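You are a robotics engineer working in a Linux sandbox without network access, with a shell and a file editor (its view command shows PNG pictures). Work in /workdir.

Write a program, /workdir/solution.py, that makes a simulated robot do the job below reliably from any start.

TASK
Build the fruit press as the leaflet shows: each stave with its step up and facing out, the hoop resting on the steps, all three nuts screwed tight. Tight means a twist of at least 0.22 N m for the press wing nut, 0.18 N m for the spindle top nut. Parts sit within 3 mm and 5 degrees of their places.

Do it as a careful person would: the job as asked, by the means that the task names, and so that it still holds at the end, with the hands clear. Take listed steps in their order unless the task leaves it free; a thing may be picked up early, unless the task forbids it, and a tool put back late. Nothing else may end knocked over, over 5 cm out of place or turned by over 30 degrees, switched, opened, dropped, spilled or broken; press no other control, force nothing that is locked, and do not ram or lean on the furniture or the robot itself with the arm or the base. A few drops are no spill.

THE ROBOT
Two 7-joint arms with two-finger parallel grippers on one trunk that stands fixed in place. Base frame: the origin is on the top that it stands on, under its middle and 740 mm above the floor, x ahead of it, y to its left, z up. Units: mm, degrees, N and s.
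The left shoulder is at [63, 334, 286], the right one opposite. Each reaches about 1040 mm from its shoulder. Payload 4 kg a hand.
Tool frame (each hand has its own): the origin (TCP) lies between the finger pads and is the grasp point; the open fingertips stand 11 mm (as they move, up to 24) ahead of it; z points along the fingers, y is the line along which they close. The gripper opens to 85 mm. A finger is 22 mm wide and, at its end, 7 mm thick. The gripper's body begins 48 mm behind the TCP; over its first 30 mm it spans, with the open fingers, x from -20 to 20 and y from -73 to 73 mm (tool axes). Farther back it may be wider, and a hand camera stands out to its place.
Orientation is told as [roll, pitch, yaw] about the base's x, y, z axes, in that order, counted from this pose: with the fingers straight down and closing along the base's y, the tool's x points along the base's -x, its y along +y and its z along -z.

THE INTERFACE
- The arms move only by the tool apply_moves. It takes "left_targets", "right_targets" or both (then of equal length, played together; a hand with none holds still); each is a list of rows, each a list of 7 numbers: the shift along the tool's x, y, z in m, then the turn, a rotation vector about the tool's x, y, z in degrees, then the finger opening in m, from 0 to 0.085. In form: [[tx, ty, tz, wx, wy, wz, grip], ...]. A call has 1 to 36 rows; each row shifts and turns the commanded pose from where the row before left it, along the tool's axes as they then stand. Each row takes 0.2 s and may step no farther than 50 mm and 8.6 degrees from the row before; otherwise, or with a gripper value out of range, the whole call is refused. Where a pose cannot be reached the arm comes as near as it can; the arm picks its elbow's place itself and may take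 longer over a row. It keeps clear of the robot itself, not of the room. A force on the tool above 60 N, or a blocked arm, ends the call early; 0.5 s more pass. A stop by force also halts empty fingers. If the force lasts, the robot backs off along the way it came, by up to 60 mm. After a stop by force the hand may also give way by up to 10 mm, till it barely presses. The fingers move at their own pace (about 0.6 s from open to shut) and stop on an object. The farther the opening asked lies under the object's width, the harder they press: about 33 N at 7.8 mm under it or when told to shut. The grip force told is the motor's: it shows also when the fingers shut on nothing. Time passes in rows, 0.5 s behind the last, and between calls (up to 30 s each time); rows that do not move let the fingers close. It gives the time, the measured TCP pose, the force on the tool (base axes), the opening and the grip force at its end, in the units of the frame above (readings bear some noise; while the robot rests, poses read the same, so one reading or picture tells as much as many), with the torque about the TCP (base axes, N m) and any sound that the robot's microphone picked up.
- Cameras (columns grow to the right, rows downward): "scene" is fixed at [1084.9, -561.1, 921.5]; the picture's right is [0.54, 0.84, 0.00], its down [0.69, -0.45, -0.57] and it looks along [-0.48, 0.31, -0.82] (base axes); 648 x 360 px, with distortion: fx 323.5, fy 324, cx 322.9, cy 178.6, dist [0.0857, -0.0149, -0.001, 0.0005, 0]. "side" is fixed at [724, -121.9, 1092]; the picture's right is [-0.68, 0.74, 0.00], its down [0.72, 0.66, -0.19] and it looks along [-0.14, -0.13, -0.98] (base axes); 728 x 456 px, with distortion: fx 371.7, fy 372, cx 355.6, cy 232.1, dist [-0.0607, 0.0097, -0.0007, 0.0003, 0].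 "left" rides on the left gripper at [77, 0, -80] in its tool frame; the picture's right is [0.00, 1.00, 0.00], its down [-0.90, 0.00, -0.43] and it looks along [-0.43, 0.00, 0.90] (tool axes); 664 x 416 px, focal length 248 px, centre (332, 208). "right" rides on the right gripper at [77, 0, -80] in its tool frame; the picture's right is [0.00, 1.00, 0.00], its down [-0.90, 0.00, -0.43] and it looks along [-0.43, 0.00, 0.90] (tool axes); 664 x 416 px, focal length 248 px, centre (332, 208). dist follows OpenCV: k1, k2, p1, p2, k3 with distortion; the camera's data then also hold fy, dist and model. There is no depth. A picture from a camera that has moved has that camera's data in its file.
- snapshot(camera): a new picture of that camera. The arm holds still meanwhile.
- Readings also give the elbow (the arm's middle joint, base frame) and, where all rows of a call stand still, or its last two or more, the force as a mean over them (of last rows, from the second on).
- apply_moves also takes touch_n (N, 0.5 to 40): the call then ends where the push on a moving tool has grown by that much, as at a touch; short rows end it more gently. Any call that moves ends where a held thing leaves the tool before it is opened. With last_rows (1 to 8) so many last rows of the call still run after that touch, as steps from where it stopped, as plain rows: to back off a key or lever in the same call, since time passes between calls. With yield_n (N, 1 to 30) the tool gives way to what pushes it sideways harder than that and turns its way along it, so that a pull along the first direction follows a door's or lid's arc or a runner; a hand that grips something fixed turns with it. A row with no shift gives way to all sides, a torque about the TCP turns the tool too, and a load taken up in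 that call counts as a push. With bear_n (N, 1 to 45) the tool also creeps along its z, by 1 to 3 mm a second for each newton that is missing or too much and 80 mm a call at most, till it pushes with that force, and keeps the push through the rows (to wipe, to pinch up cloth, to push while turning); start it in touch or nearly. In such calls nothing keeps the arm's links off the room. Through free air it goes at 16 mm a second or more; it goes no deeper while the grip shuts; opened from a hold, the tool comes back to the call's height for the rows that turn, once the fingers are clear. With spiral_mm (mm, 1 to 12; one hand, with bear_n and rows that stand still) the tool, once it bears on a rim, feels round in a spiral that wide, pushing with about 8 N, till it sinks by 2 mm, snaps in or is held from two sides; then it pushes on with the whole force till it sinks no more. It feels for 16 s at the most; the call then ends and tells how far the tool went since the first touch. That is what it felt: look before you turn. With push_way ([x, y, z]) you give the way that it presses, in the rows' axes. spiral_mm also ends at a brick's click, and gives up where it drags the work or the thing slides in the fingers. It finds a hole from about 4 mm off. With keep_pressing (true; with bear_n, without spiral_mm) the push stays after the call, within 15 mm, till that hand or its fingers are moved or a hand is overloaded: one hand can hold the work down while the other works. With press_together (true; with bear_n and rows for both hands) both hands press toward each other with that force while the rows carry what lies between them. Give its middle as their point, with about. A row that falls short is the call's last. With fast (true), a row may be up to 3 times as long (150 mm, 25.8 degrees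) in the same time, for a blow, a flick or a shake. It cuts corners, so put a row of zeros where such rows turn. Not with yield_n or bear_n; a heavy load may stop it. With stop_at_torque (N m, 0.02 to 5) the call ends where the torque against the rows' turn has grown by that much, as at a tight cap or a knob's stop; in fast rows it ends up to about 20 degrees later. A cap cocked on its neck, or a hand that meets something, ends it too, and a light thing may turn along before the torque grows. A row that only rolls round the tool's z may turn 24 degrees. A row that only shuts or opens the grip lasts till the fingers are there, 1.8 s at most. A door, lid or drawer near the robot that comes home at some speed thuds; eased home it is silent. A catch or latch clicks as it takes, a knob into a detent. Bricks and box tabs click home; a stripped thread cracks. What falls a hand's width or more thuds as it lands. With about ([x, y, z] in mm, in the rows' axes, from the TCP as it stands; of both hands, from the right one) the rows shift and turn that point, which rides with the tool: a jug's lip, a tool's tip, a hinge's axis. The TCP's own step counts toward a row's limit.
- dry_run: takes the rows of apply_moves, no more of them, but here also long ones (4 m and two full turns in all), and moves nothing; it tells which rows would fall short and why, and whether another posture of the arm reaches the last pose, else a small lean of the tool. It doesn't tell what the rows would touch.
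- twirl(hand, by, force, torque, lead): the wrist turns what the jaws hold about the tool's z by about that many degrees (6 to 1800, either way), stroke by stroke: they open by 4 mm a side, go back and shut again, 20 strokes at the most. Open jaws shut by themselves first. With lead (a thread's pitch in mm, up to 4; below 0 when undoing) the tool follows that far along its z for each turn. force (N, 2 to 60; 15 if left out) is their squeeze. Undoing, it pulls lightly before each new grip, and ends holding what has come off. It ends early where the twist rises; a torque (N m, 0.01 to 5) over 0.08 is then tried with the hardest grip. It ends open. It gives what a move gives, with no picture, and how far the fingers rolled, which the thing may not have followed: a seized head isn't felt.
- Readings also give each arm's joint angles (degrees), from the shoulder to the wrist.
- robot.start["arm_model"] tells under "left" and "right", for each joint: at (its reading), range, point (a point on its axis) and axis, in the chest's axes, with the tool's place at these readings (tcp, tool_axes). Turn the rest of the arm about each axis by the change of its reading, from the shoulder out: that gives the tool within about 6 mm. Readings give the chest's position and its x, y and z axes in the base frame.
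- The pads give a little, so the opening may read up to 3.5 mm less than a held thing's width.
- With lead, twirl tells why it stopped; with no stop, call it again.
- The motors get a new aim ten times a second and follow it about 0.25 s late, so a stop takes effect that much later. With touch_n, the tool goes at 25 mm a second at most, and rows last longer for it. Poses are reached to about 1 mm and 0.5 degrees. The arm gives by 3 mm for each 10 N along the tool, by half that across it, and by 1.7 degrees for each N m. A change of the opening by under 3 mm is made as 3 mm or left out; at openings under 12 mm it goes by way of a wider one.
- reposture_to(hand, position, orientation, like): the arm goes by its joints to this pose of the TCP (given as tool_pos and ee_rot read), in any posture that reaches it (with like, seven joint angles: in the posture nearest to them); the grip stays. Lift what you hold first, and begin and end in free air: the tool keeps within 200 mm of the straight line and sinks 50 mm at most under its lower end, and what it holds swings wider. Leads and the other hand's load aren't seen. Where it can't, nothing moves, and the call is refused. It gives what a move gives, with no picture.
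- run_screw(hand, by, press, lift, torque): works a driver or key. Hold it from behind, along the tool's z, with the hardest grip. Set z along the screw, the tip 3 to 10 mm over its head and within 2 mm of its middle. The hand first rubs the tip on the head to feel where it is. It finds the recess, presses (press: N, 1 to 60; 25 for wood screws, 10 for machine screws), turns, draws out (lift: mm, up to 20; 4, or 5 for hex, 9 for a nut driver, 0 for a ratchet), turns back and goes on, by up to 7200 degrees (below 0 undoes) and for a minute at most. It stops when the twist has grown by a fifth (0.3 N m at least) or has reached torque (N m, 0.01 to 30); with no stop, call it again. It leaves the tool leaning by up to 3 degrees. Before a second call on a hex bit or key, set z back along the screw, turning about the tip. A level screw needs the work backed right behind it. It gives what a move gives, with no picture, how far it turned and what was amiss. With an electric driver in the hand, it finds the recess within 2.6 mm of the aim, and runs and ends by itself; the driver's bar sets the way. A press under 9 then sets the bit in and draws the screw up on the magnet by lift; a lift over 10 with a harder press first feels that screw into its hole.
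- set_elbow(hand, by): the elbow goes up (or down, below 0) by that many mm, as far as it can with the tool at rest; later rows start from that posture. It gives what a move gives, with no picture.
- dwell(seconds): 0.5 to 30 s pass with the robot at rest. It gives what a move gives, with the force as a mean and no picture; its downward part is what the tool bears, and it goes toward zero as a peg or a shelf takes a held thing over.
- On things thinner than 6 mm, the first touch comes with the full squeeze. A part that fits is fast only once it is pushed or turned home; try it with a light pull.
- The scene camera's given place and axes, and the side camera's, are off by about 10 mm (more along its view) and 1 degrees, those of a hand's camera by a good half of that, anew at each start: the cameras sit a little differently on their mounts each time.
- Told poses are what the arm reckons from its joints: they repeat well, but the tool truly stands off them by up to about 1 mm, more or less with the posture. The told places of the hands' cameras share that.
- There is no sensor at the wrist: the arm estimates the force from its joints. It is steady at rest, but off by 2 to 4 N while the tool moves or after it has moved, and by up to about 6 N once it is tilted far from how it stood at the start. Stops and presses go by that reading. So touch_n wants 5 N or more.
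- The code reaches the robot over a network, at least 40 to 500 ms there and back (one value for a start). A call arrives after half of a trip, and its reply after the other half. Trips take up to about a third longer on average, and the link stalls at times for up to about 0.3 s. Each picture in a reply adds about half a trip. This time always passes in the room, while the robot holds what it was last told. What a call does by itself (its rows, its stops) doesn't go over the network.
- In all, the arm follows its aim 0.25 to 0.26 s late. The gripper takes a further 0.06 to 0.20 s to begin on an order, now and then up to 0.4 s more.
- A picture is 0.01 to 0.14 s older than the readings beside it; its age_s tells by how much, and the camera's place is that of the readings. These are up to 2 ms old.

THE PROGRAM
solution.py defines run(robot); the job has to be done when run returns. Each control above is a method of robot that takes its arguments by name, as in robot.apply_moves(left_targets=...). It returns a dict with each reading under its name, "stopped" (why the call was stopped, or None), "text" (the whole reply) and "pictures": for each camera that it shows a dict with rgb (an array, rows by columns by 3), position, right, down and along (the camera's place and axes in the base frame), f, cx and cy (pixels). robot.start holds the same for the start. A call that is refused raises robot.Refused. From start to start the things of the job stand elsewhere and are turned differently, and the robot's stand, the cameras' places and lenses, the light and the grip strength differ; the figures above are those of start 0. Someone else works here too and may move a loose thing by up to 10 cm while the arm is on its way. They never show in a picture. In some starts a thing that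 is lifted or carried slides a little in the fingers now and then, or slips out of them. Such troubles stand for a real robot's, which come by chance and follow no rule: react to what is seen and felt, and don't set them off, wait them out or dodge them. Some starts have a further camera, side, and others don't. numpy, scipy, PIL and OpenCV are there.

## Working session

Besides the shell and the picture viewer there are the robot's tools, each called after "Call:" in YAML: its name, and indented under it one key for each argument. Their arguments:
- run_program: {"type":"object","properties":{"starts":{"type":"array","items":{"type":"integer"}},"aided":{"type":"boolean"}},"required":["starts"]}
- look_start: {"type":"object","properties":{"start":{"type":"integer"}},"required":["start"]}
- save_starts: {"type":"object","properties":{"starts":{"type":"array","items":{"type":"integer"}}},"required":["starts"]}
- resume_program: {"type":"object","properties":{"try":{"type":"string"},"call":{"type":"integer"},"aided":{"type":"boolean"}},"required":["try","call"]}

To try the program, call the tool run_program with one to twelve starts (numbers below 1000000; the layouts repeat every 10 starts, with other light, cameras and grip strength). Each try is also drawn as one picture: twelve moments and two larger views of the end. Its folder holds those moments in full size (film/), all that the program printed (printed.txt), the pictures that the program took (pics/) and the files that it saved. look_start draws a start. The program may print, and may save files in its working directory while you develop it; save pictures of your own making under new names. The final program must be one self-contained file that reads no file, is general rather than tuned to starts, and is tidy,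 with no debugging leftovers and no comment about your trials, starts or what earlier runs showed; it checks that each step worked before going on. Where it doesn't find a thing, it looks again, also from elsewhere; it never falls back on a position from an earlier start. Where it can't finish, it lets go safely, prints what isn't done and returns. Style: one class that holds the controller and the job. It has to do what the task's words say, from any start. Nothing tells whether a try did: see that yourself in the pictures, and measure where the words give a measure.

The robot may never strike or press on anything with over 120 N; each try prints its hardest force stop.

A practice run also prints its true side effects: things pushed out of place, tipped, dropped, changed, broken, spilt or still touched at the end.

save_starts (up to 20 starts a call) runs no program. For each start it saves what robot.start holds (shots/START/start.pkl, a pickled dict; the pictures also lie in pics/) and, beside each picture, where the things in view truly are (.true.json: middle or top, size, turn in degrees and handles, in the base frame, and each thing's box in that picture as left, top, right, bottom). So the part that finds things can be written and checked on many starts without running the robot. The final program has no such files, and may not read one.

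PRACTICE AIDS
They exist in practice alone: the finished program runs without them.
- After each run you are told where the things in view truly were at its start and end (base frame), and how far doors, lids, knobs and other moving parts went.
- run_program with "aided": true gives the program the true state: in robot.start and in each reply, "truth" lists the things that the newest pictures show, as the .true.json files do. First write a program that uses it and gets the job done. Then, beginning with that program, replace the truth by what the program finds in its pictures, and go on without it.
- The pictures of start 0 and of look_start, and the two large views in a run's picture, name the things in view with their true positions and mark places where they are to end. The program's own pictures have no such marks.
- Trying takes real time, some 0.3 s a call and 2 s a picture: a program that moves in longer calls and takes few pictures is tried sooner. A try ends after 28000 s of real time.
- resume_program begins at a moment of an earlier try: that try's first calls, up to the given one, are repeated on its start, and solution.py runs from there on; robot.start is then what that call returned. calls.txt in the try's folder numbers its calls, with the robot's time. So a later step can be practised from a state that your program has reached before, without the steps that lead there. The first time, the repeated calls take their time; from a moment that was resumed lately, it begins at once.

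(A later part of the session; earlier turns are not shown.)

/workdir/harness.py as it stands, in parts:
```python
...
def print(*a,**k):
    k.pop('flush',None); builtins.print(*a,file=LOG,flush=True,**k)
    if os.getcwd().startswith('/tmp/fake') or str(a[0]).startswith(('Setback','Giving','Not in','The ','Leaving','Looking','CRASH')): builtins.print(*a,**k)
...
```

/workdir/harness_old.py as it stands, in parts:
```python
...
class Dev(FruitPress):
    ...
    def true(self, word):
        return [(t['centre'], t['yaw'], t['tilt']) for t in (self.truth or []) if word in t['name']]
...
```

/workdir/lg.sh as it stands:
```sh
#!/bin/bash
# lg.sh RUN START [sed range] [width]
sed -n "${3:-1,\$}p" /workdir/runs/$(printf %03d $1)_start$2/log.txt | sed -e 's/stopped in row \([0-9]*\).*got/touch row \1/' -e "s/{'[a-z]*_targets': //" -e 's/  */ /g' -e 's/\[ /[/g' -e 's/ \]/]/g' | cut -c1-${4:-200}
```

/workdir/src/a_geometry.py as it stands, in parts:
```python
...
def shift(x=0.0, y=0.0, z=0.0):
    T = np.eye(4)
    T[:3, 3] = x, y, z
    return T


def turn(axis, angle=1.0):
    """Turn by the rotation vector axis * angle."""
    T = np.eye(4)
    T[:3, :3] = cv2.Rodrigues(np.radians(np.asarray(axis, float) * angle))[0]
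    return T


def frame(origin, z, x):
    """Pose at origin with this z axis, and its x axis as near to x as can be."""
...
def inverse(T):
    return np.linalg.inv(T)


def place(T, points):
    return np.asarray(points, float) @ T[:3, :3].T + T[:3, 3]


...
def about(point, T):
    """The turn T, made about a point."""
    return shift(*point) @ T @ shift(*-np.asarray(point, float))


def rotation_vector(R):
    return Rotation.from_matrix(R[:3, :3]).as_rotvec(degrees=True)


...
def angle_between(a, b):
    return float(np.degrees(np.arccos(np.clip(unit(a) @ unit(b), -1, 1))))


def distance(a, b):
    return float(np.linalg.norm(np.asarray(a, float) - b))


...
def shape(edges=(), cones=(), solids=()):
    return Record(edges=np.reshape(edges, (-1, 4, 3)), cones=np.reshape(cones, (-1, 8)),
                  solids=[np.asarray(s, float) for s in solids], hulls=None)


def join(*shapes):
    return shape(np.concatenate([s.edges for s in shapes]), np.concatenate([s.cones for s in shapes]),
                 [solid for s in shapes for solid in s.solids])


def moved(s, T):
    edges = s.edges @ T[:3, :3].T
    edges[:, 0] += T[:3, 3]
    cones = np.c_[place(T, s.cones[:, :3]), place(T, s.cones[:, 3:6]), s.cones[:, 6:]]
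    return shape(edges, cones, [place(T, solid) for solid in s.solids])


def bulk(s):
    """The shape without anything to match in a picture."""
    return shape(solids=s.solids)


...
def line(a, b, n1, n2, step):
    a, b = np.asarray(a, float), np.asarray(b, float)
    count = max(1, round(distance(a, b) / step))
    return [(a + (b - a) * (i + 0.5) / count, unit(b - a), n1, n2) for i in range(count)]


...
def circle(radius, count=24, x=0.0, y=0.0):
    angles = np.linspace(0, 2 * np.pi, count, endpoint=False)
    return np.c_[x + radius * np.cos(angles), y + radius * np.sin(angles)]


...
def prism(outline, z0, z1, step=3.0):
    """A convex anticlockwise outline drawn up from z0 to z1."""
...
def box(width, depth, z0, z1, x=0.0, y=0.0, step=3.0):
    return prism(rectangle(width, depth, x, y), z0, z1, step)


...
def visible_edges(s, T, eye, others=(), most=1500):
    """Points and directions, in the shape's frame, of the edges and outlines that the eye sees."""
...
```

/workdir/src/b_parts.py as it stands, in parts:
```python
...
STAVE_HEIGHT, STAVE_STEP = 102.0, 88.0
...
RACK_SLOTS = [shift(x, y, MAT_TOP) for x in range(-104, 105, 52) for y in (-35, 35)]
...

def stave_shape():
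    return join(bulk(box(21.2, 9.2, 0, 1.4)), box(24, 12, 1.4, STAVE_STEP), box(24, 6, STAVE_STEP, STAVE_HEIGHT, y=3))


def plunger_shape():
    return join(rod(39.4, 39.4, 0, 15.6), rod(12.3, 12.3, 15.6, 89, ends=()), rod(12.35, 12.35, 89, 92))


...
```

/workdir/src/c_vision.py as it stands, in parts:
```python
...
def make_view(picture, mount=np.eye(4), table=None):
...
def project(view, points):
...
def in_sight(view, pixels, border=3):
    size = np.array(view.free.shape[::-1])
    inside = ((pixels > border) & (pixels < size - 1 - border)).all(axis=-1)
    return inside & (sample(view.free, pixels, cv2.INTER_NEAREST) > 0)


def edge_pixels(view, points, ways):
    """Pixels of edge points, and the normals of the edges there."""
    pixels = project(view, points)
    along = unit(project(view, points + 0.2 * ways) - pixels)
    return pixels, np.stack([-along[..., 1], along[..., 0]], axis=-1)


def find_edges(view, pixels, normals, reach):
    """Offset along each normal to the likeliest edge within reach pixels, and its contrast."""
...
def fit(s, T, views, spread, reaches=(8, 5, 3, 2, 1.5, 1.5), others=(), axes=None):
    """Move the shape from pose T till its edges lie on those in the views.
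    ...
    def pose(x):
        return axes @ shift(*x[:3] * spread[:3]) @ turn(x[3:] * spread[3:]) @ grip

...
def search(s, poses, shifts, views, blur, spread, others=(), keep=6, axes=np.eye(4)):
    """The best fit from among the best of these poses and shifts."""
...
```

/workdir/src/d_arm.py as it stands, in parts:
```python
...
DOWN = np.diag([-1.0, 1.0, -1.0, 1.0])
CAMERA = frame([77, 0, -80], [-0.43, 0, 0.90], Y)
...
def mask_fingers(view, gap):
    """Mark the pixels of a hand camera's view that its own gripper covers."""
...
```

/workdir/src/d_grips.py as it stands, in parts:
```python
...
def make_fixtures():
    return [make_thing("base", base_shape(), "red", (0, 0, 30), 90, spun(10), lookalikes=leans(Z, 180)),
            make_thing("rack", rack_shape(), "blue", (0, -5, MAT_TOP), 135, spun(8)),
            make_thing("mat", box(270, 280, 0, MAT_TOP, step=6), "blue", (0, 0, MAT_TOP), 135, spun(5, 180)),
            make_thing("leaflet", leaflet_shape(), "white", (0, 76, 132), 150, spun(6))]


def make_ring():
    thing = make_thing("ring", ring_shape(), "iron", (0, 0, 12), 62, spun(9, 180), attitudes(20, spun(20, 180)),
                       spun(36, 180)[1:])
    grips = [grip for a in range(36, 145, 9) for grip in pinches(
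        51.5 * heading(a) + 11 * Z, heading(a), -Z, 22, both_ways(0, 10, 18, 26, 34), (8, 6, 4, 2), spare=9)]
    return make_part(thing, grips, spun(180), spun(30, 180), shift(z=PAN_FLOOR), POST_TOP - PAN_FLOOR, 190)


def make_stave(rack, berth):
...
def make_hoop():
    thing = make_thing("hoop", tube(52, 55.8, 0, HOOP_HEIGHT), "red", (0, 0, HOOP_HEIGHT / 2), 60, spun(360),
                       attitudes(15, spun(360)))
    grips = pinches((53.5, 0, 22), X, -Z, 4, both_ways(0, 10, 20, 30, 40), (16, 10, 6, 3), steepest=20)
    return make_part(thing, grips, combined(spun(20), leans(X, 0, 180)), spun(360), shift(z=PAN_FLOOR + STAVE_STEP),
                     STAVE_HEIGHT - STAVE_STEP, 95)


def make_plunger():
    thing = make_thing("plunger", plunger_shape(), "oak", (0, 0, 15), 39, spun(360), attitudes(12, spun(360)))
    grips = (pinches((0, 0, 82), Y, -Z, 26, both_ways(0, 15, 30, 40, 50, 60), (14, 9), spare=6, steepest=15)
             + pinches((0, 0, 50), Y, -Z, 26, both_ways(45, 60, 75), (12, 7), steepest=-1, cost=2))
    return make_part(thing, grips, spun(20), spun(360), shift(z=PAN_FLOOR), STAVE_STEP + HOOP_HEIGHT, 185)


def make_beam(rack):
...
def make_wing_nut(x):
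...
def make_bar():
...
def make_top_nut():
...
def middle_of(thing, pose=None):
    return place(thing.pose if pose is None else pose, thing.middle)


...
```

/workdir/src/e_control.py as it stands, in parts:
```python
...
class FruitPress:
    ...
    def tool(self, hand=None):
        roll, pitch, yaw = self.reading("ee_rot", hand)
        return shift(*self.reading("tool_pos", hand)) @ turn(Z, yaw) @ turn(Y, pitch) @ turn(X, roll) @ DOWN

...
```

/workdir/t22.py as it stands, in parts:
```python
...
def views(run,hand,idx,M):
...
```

```bash
cd /workdir && cat > tool.py <<'E'
"""offline helpers for the logged pictures"""
import sys, json, os, types, numpy as np, cv2, glob
S=types.ModuleType('S'); exec(compile(''.join(open(f).read() for f in sorted(glob.glob('/workdir/src/[a-y]_*.py'))),'src','exec'),S.__dict__)
globals().update({k:v for k,v in vars(S).items() if not k.startswith('__')})
np.set_printoptions(precision=1,suppress=True,linewidth=200)
def show(T): return 'None' if T is None else f'{np.round(T[:3,3],1).tolist()} rpy {np.round(Rotation.from_matrix(T[:3,:3]).as_euler("xyz",degrees=True),1).tolist()}'
def delta(A,B): return f'{np.round((B-A)[:3,3],1).tolist()} {np.round(rotation_vector(B@inverse(A)),1).tolist()}'
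_f=make_fixtures(); TH={t.name:t for t in [*_f,make_ring(),make_stave(_f[1],RACK_SLOTS[0]),make_hoop(),make_plunger(),make_beam(_f[1]),make_wing_nut(82),make_bar(),make_top_nut()]}
def rd(run,start): return f'/workdir/runs/{run:03d}_start{start}'
def load(run,start,n):
    p=f'{rd(run,start)}/v{n:03d}'; d=json.load(open(p+'.json')); d['rgb']=np.ascontiguousarray(cv2.imread(p+'.png')[:,:,::-1])
    v=make_view(d,np.array(d['mount']),np.array(d['table'],np.float32)); v.state=d['state']; v.hand=d['hand']; v.gap=d['state'][v.hand+'_finger_gap']; mask_fingers(v,v.gap)
    v.things=[(n,np.array(T)) for n,T in d['things'] if n!='robot']; v.tool=v.told@inverse(CAMERA); return v
def draw(v,items=None,centre=None,half=None,zoom=3,gain=1.0):
    items=[(TH[n].shape,T) for n,T in v.things] if items is None else items
    H,W=v.rgb.shape[:2]; x0,y0,x1,y1=0,0,W,H
    if centre is not None:
        c=project(v,np.array(centre,float)) if len(centre)==3 else np.array(centre); hx,hy=(half,half) if np.isscalar(half) else half
        x0,y0=int(np.clip(c[0]-hx,0,W-2*hx)),int(np.clip(c[1]-hy,0,H-2*hy)); x1,y1=x0+2*hx,y0+2*hy
    im=cv2.resize(np.clip(v.rgb[y0:y1,x0:x1,::-1]*gain,0,255).astype(np.uint8),None,fx=zoom,fy=zoom,interpolation=cv2.INTER_CUBIC)
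    for i,(s,T) in enumerate(items):
        P,_=visible_edges(s,T,v.pose[:3,3],[o for j,o in enumerate(items) if j!=i] if len(items)>3 else ()); px=project(v,place(T,P))
        for p in px[in_sight(v,px)] if len(px) else (): cv2.circle(im,tuple(np.int32((p+.5-(x0,y0))*zoom)),1 if zoom>1.5 else 0,[(0,255,0),(255,0,255),(255,255,0)][i%3 if len(items)<4 else 0],-1)
    return im
def sheet(ims,cols,name='/tmp/o.png'):
    h,w=max(i.shape[0] for i in ims),max(i.shape[1] for i in ims); rows=-(-len(ims)//cols); o=np.zeros((rows*h,cols*w,3),np.uint8)
    for k,i in enumerate(ims): o[k//cols*h:k//cols*h+i.shape[0],k%cols*w:k%cols*w+i.shape[1]]=i
    cv2.imwrite(name,o)
def held(v,name): return min((T for n,T in v.things if n==name),key=lambda T:distance(middle_of(TH[name],T),v.tool[:3,3]))
E
./lg.sh 20 30 | awk '/==== stave/{n++} n==3' | head -34 | cut -c1-150
```

```text
==== stave: call 104, t229.8, real 289 s, cpu 64 s, 199 MB
PLAN stave left final True score -1.3 w12 grip [-0.3, 0.0, 82.5] rpy [0.0, -8.0, 0.0] tilt 8->8 to [508.2, -163.0, 30.0] rpy [0.0, 0.0, -102.8] 0.9s
#105 t234.3 r change_to.travel 14 at [386.6 -565.1 399.1] [0. 0. 144.7] F [1.4 -1.2 0.1] Tz -0.12 gap 23.7 0.1 J [2 15 53 77 -12 93 14]
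#106 t237.4 r change_to.swing_to at [387.8 -564.6 399.8] [-0.2 -0.1 144.8] F [1.9 -2. -1.2] Tz -0.16 gap 23.7 0.0 J [-34 12 2 76 -1 92 1]
#107 t238.8 l travel.set_fingers 1 at [387.7 564.8 399.9] [0.1 -0.2 -145.1] F [1.6 1.4 -0.9] Tz -0.01 gap 23.7 0.1 J [-34 12 2 75 -1 92 2]
#108 t245.4 l travel.swing_to at [159.7 -190.2 179.7] [0.2 -8.1 -0.1] F [1.5 1.5 -0.6] Tz -0.24 gap 23.7 0.0 J [82 36 -4 81 11 63 90]
#109 t246.2 l fetch.travel 1 at [159.4 -190.2 145.7] [0.2 -8.1 0.] F [0. 3.8 -0.2] Tz -0.21 gap 23.7 0.0 J [82 38 -4 84 12 58 89]
#110 snap v031
 refit rack 0.54 n645 by [0.7, -0.5, 0.0] [0.0, 0.0, -0.1]
 refit stave 0.70 n106 by [-0.4, 0.5, -0.0] [0.2, -0.1, 0.8]
 facing margin 0.08
#111 t249.3 l fetch.grasp 4 10 at [160.2 -190.5 90.5] [0.2 -8.1 0.5] F [1.2 0.8 0.1] Tz 0.16 gap 23.7 0.1 J [82 42 -3 87 13 51 87]
#112 t250.3 l squeeze.set_fingers 1 at [160.2 -190.6 90.5] [0.2 -8.1 0.5] F [1.1 0.6 0.2] Tz 0.17 gap 11.8 42.7 J [82 42 -3 87 13 51 87]
#113 t251.3 l advance.fetch 2 at [160.3 -189.8 120.3] [0.2 -8. 0.5] F [1.5 1.8 -1.] Tz -0.17 gap 11.8 43.1 J [82 40 -3 86 12 54 88]
#114 snap v032
 check_hold stave 0.69 n64 by [1.2, -0.2, -0.0] [0.2, -0.8, 0.2]
#115 t259.8 l fit_in.travel 36 at [413.1 -115.9 421.9] [4.6 -4. -141.9] F [0.8 0.6 -2.1] Tz -0.03 gap 11.8 42.9 J [59 37 31 35 -24 107 -80]
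#116 t262.6 l fit_in.travel 11 at [508.5 -163. 223.4] [-0.1 -7.3 -102.9] F [-0.6 0.8 -1.1] Tz -0.06 gap 11.8 42.9 J [56 54 35 42 -34 88 -110]
#117 snap v033
 check_hold stave 0.68 n63 by [0.3, 0.4, -0.1] [0.3, 0.1, -0.1]
 refit base 0.61 n1193 by [-0.0, 0.4, 0.0] [0.0, 0.0, -0.3]
 align stave 0.81 n264 by [0.4, 0.2, 0.0] [0.0, 0.0, -0.1]
#118 t264.8 l advance.fit_in 6 at [508.5 -162.2 138.] [-0.1 -7.6 -103.3] F [-1.1 -0.5 -0.8] Tz 0.2 gap 11.8 43.4 J [57 56 33 52 -35 75 -106]
#119 snap v034
 check_hold stave 0.67 n63 by [0.1, -0.9, -0.1] [-0.6, 0.1, 0.1]
 slid? 0.77 in tool [-4.4, 0.2, 9.5] [-0.2, -4.1, 0.4]
 refit base 0.60 n979 by [-0.1, -0.8, 0.0] [0.0, 0.0, -0.0]
 align stave 0.76 n242 by [0.1, 0.1, 0.0] [0.0, 0.0, -0.1]
#120 t266.1 l lower.lower 1 at [508.6 -163.3 141.6] [0. -3.7 -103.1] F [0.3 0.8 -1.6] Tz -0.07 gap 11.8 43.3 J [58 58 35 48 -33 79 -109]
#121 t268.0 l lower.lower 2 12 at [508.8 -163.5 129.7] [0. -3.6 -103.1] F [-0.1 1.1 -0.9] Tz 0.03 gap 11.8 42.8 J [58 59 34 48 -33 78 -109] 
 >> ["touch row 2"]
#122 t268.8 l lower.lower 1 at [508.6 -163.5 131.8] [0. -3.6 -103.1] F [-0.6 1.1 -0.9] Tz 0.07 gap 11.8 43.2 J [58 59 34 48 -33 78 -109]
#123 t270.4 l lower.lower 2 12 at [509.6 -164.1 129.7] [0. -3.6 -103.1] F [-1.4 1.6 0.2] Tz 0.07 gap 11.8 42.5 J [58 59 34 48 -33 78 -109] 
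 >> ["touch row 2"]
```

```bash
cd /workdir && export OMP_NUM_THREADS=1 && cat > /tmp/a.py <<'E'
import sys; sys.path.insert(0,'/workdir')
from tool import *
ims=[]
for n in (32,33,34):
    v=load(20,30,n); T=held(v,'stave'); s=TH['stave'].shape
    T2=v.tool@shift(-4.4,.2,9.5)@about((inverse(v.tool)@T)[:3,3],turn([-.2,-4.1,.4]))@inverse(v.tool)@T
    ims.append(draw(v,[],(332,290),(60,110),4)); 
    if n==34: ims.append(draw(v,[(s,T),(s,T2)],(332,290),(60,110),4))
sheet(ims,4)
E
python /tmp/a.py
```

```text
(no output)
```

View /tmp/o.png

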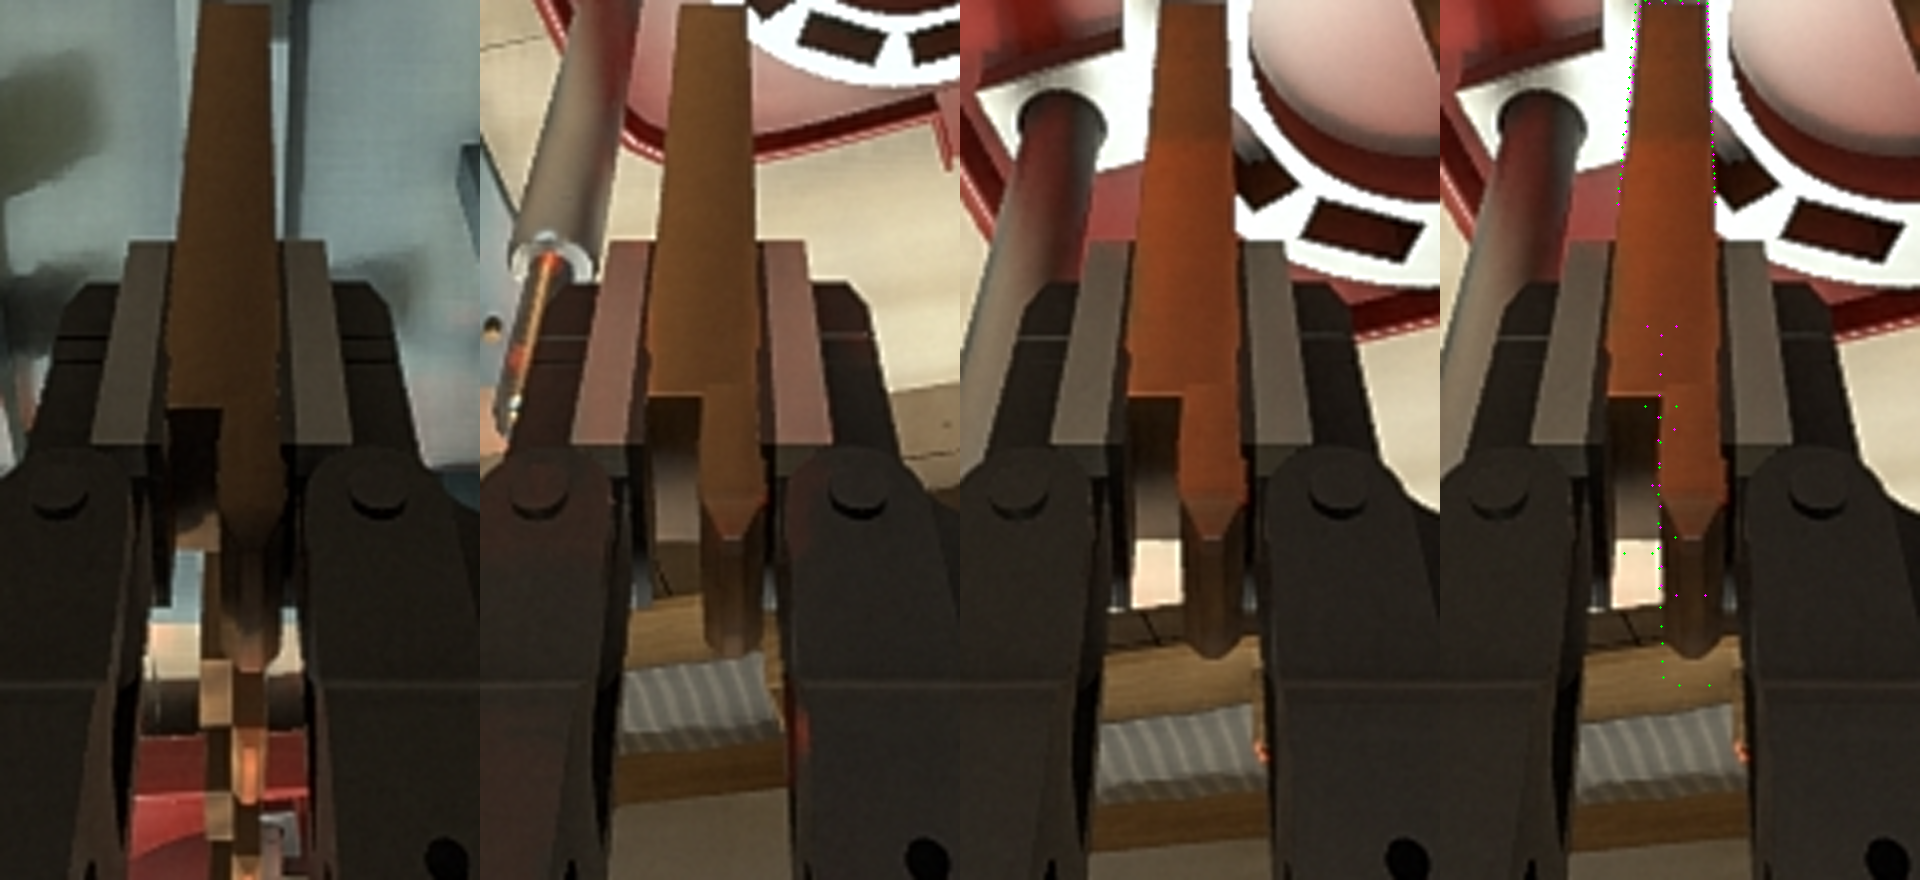

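```bash
cd /workdir && export OMP_NUM_THREADS=1 && python - <<'E'
p='src/b_parts.py'; s=open(p).read()
old=s[s.index('def stave_shape'):s.index('def plunger_shape')]
new='''def stave_shape():
    outline = [(0, STAVE_STEP), (6, STAVE_STEP), (6, 98), (3.8, STAVE_HEIGHT), (2.2, STAVE_HEIGHT), (0, 98)]
    tongue = moved(prism(outline, -12, 12, step=2), frame((0, 0, 0), X, Y))
    return join(bulk(box(21.2, 9.2, 0, 1.4)), box(24, 12, 1.4, STAVE_STEP, step=2), tongue)


'''
s=s.replace(old,new); open(p,'w').write(s)
E
cat > /tmp/a.py <<'E'
import sys; sys.path.insert(0,'/workdir')
from tool import *
ims=[]
for n in (32,33):
    v=load(20,30,n); T=held(v,'stave'); s=TH['stave'].shape
    ax=frame(v.tool[:3,3],-Z,v.tool[:3,0])
    r=fit(s,T,[v],(.4,.4,3,.7,3,.7),(5,3,2,1.5),axes=ax); print(r.share,r.count,delta(inverse(v.tool)@T,inverse(v.tool)@r.pose))
    ims.append(draw(v,[(s,r.pose)],(332,316),(30,45),9,1.6)); ims.append(draw(v,[(s,r.pose)],(332,200),(30,45),9,1.2))
sheet(ims,4)
E
python /tmp/a.py
```

```text
0.6469984973608435 106 [-1.5, -0.2, 1.0] [-0.3, -1.1, -0.2]
0.6314225180251458 106 [0.1, 0.3, 1.1] [0.1, -0.0, 0.1]
```

View /tmp/o.png

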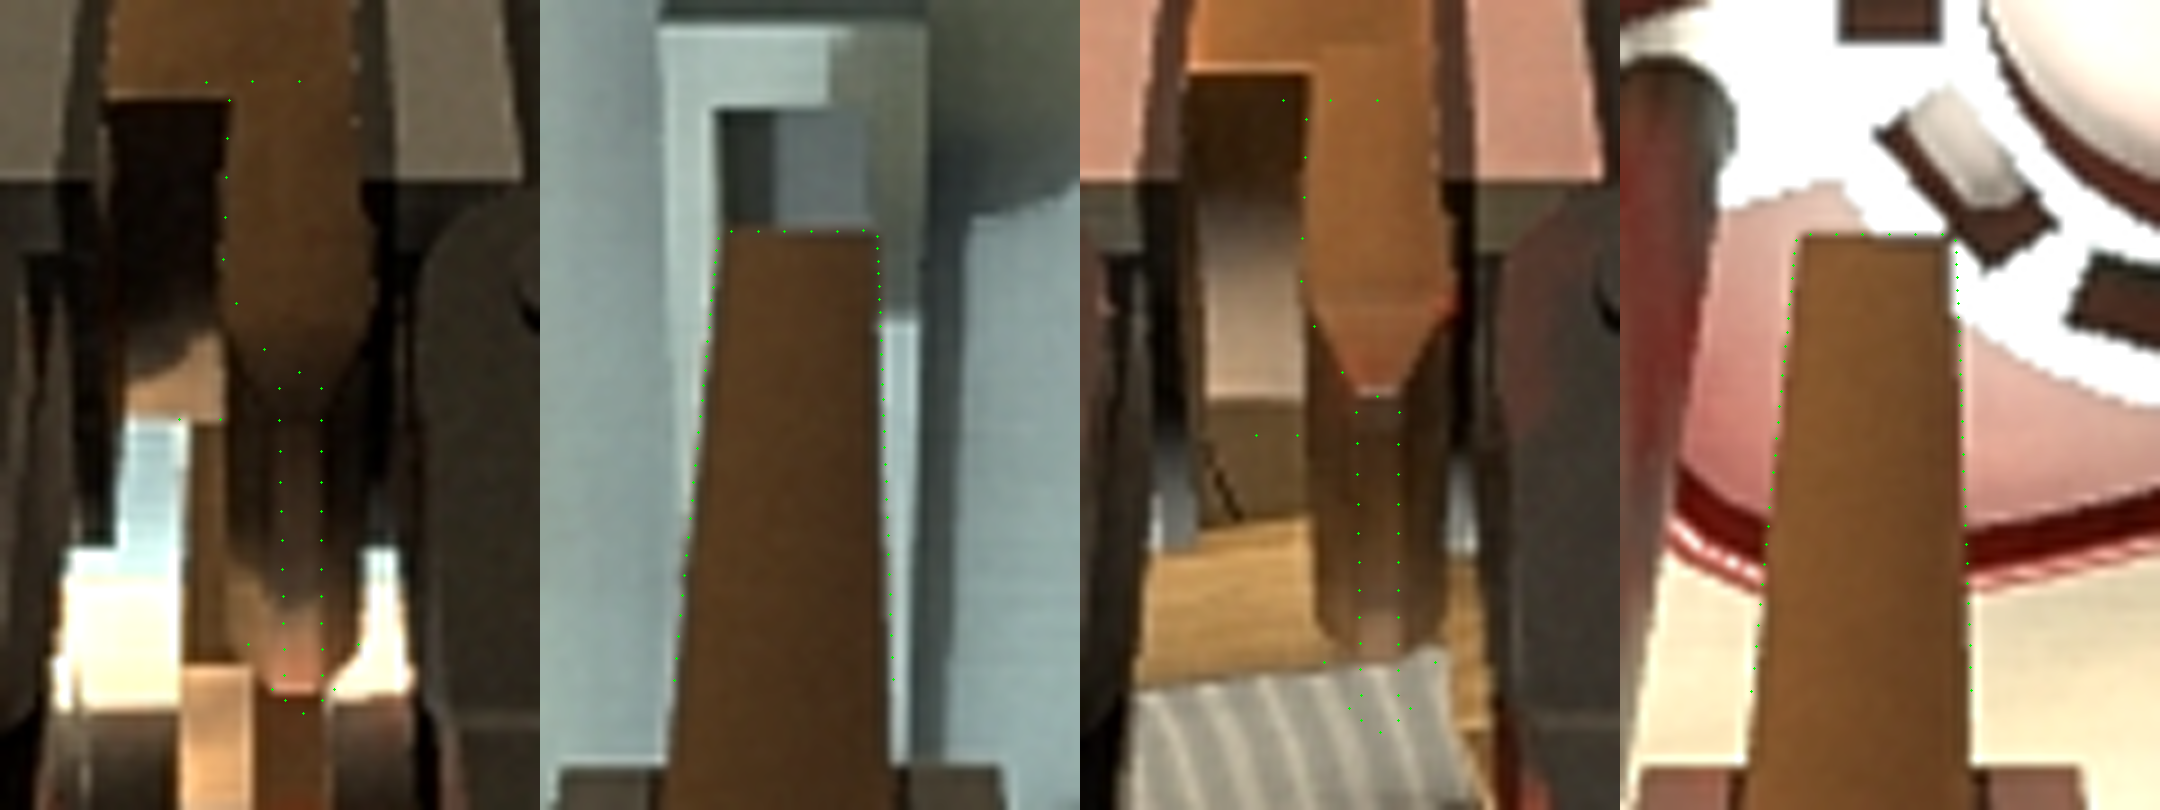

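```bash
cd /workdir && export OMP_NUM_THREADS=1 && python - <<'E'
import json,glob
seen=set()
for f in sorted(glob.glob('shots/[01]/pics/*.true.json')):
    for t in json.load(open(f)) if isinstance(json.load(open(f)),list) else json.load(open(f))['things']:
        k=t['name']
        if k not in seen: seen.add(k); print({a:b for a,b in t.items() if a!='box'})
E
cat > /tmp/a.py <<'E'
import sys; sys.path.insert(0,'/workdir')
from tool import *
ims=[]
for st,n in ((35,34),(35,35)):
    v=load(20,st,n); T=min((T for k,T in v.things if k=='stave'),key=lambda T:distance(T[:3,3],(218,-186,8))); s=TH['stave'].shape
    r=fit(s,T,[v],(2,2,1,1,1,3),(5,3,2,1.5)); print(r.share,show(r.pose))
    ims.append(draw(v,[(s,r.pose)],place(T,(0,0,85)),(50,50),9,1.3))
sheet(ims,2)
E
python /tmp/a.py
```

```text
{'name': 'fruit press base', 'centre': [559.0, -186.0, 102.0], 'size': [223.0, 186.0, 203.0], 'yaw': 5.0, 'tilt': 0, 'foot_top_z': [0.0, 203.0]}
{'name': 'slotted foot ring', 'centre': [828.0, -163.0, 17.0], 'size': [191.0, 122.0, 17.0], 'yaw': 3.0, 'tilt': 0, 'foot_top_z': [8.0, 25.0]}
{'name': 'oak press stave', 'centre': [161.0, -260.0, 59.0], 'size': [24.0, 12.0, 102.0], 'yaw': 0.0, 'tilt': 0, 'foot_top_z': [8.0, 110.0]}
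{'name': 'press basket hoop', 'centre': [776.0, -316.0, 21.0], 'size': [112.0, 112.0, 26.0], 'yaw': 3.0, 'tilt': 0, 'foot_top_z': [8.0, 34.0]}
{'name': 'pressing plunger', 'centre': [931.0, -268.0, 54.0], 'size': [79.0, 79.0, 92.0], 'yaw': 3.0, 'tilt': 0, 'foot_top_z': [8.0, 100.0]}
{'name': 'press beam with spindle', 'centre': [265.0, -118.0, 75.0], 'size': [196.0, 28.0, 129.0], 'yaw': 0.0, 'tilt': 0, 'foot_top_z': [11.0, 140.0]}
{'name': 'press turning bar', 'centre': [265.0, -335.0, 24.0], 'size': [130.0, 28.0, 12.0], 'yaw': 0.0, 'tilt': 0, 'foot_top_z': [18.0, 30.0]}
0.6017981910183625 [218.0, -186.6, 7.9] rpy [-0.3, 0.2, -3.2]
0.5709899675363211 [219.0, -187.0, 7.8] rpy [-0.4, -0.3, -1.3]
```

View /tmp/o.png

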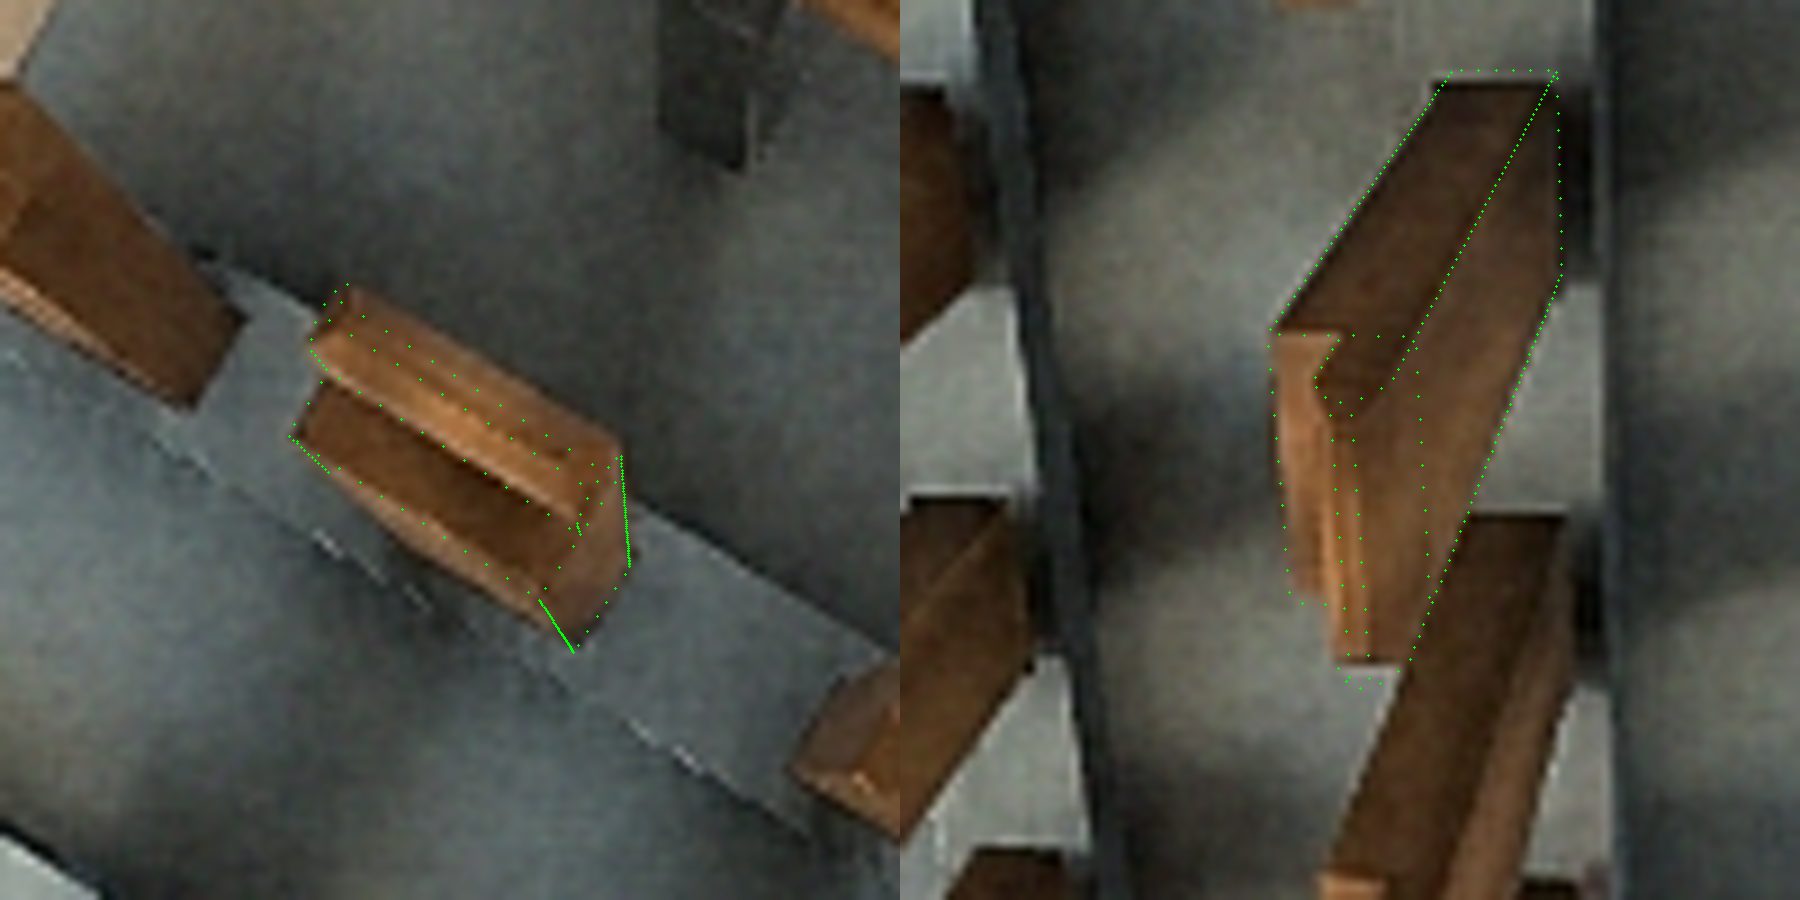

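```bash
cd /workdir && export OMP_NUM_THREADS=1 && cat >> tool.py <<'E'
import re
def episodes(run,start,name):
    """per hold: picture numbers of the check_holds, and the log lines"""
    out=[]; cur=None; last=None
    for l in open(rd(run,start)+'/log.txt'):
        if l.startswith('PLAN'):
            cur=Record(name=' '.join(l.split()[1:3]).replace(' right','').replace(' left',''),plan=l,views=[],lines=[]); out.append(cur)
        m=re.search(r'snap v(\d+)',l)
        if m: last=int(m.group(1))
        if cur:
            cur.lines.append(l)
            if 'check_hold' in l and l.startswith('      '): cur.views.append(last)
    return [e for e in out if e.name==name and e.views]
def tool_of(line):
    a=[np.array(x.split(),float) for x in re.findall(r'\[([-\d. ]+)\]',line.split(' at ')[1])[:2]]
    return shift(*a[0])@turn(Z,a[1][2])@turn(Y,a[1][1])@turn(X,a[1][0])@DOWN
E
cat > /tmp/a.py <<'E'
import sys; sys.path.insert(0,'/workdir')
from tool import *
R=[]
for st in (30,31,35,39):
  for e in episodes(20,st,'stave')[:10]:
    v=load(20,st,e.views[0]); v.free[:]=1; T=held(v,'stave'); eye=place(inverse(T),v.pose[:3,3]); sx=np.sign(eye[0])
    if abs(T[2,2])<.9: continue
    T=T@shift(0,-(inverse(v.tool)@T@shift(0,0,80))[1,3]*np.sign((inverse(v.tool)@T)[1,1]),0)
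    def off(P,way,move):
        P=np.array(P,float); px,n=edge_pixels(v,place(T,P),np.tile(T[:3,:3]@way,(len(P),1))); o,c=find_edges(v,px,n,4)
        g=((project(v,place(T,P+move))-px)*n).sum(1); return np.median(o/g) if np.median(c)>3 else np.nan
    ys=np.linspace(-4,-2,5)
    R.append([st,angle_between(v.tool[:3,2],-Z)*np.sign(v.tool[2,0]),off([(12*sx,y,1.4) for y in np.linspace(-4,4,9)],Y,sx*X),off([(12*sx,y,88) for y in ys],Y,Z),off([(-12*sx,y,88) for y in ys],Y,Z),
       off([(9.8*sx,y,102) for y in (2.7,3,3.3)],Y,Z),off([(-9.8*sx,y,102) for y in (2.7,3,3.3)],Y,Z),
       off([(12*sx,6,z) for z in range(6,40,3)],Z,Y)+off([(12*sx,-6,z) for z in range(6,40,3)],Z,-Y)])
R=np.array(R); np.set_printoptions(precision=2)
print('start tilt foot_x stepnear_z stepfar_z ridgenear ridgefar thick'); print(R); print(np.nanmedian(R,0))
E
python /tmp/a.py
```

```text
start tilt foot_x stepnear_z stepfar_z ridgenear ridgefar thick
[[ 30.   -31.96    nan  -0.16  -0.04  -0.25  -0.41  -0.57]
 [ 30.     8.02  -0.6    0.41  -0.29   0.04  -0.03  -0.35]
 [ 30.    -7.98  -1.01  -0.21  -0.67    nan  -0.47  -0.32]
 [ 30.     8.    -0.64  -0.46  -1.07  -0.65  -0.57  -0.43]
 [ 30.    -0.22  -0.18  -0.78  -1.12  -0.96  -0.93  -0.3 ]
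 [ 30.    -8.17  -1.17   0.14  -0.42    nan  -0.07  -0.31]
 [ 30.   -15.96  -1.26   0.46  -0.39    nan    nan  -0.5 ]
 [ 30.    -8.01  -0.47    nan   0.09    nan  -0.18  -0.65]
 [ 30.    -0.37  -0.76   0.33  -0.59   0.25  -0.33  -0.85]
 [ 30.     0.2   -0.95   0.35  -0.25  -0.37  -0.19  -0.15]
 [ 31.   -32.47    nan   0.45   0.18   0.45   1.04    nan]
 [ 31.     7.98  -1.27   0.72  -0.25   0.1    0.24  -0.38]
 [ 31.    -7.94  -0.48  -1.49  -1.7     nan   0.21  -0.37]
 [ 31.     8.19  -0.2   -0.91  -1.71  -1.35  -1.39  -0.44]
 [ 31.    -0.41  -0.57  -0.29  -1.16  -0.92  -0.75  -0.16]
 [ 31.    -7.86    nan  -0.47  -0.65  -0.45  -0.42  -0.11]
 [ 31.   -16.35  -1.03   0.37  -0.27   0.13   0.04  -0.39]
 [ 31.    -7.89  -2.07  -0.23    nan    nan  -0.21  -0.49]
 [ 31.    -0.49  -0.19   0.02  -1.05  -0.38  -0.52  -0.39]
 [ 31.    -0.53  -0.84   1.05  -0.03   0.31   0.25   0.18]
 [ 35.   -32.3     nan  -0.01  -0.26  -0.11  -0.41   0.38]
 [ 35.     8.07  -0.44   0.07  -0.79  -0.33  -0.31  -0.33]
 [ 35.    -8.12  -0.79  -0.78    nan    nan  -0.86  -0.1 ]
 [ 35.     8.14  -0.52  -0.07  -1.44  -1.15  -0.9   -0.6 ]
 [ 35.     0.2    0.04  -1.59    nan  -1.87  -1.7   -0.4 ]
 [ 35.    -7.93  -0.96   0.21  -0.14  -0.24  -0.01  -0.32]
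 [ 35.   -16.24  -0.59  -0.25  -0.41  -0.18  -0.17  -0.27]
 [ 35.    -8.03    nan  -0.17    nan    nan    nan  -0.3 ]
 [ 35.    -0.35  -0.82   0.85   0.21   0.43   0.24  -0.17]
 [ 35.    -0.22  -0.67  -0.    -0.52   0.08  -0.3   -0.28]
 [ 39.     8.02   1.13    nan    nan    nan    nan   0.13]
 [ 39.    -0.49  -0.65  -0.62  -0.96    nan  -0.86  -0.69]
 [ 39.    -7.98    nan  -1.22  -1.76    nan   0.38  -0.47]]
[31.   -0.53 -0.65 -0.07 -0.47 -0.25 -0.31 -0.34]
```

```bash
cd /workdir; ls; wc -l src/*.py harness.py tool.py; cat mk.sh lg.sh
```

```text
__pycache__
ba.py
base.py
dev.py
exp
fake.py
harness.py
harness_old.py
kin.py
lg.sh
mk.sh
mounts19.pkl
mounts_pads.pkl
mounts_true.pkl
nuts0.pkl
pics
runs
shots
solution.py
src
src_old1
src_old2
start0
sum22.py
t1.py
t10.py
t11.py
t12.py
t13.py
t14.py
t15.py
t16.py
t17.py
t18.py
t19.py
t2.py
t20.py
t21.py
t22.py
t23.py
t3.py
t4.py
t5.py
t6.py
t7.py
t8.py
t9.py
tool.py
util.py
v
worlds
   324 src/a_geometry.py
   101 src/b_parts.py
   266 src/c_vision.py
   211 src/d_arm.py
   162 src/d_grips.py
   807 src/e_control.py
     4 src/z_run.py
    88 harness.py
    45 tool.py
  2008 total
#!/bin/bash
# mk.sh        -> final solution.py ; mk.sh dev [experiment.py] -> with logging harness
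cd /workdir
if [ -n "$1" ]; then cat src/[a-y]_*.py harness.py $2 > solution.py; else cat src/*.py > solution.py; fi
python -c "import ast;ast.parse(open('/workdir/solution.py').read())"
#!/bin/bash
# lg.sh RUN START [sed range] [width]
sed -n "${3:-1,\$}p" /workdir/runs/$(printf %03d $1)_start$2/log.txt | sed -e 's/stopped in row \([0-9]*\).*got/touch row \1/' -e "s/{'[a-z]*_targets': //" -e 's/  */ /g' -e 's/\[ /[/g' -e 's/ \]/]/g' | cut -c1-${4:-200}
```

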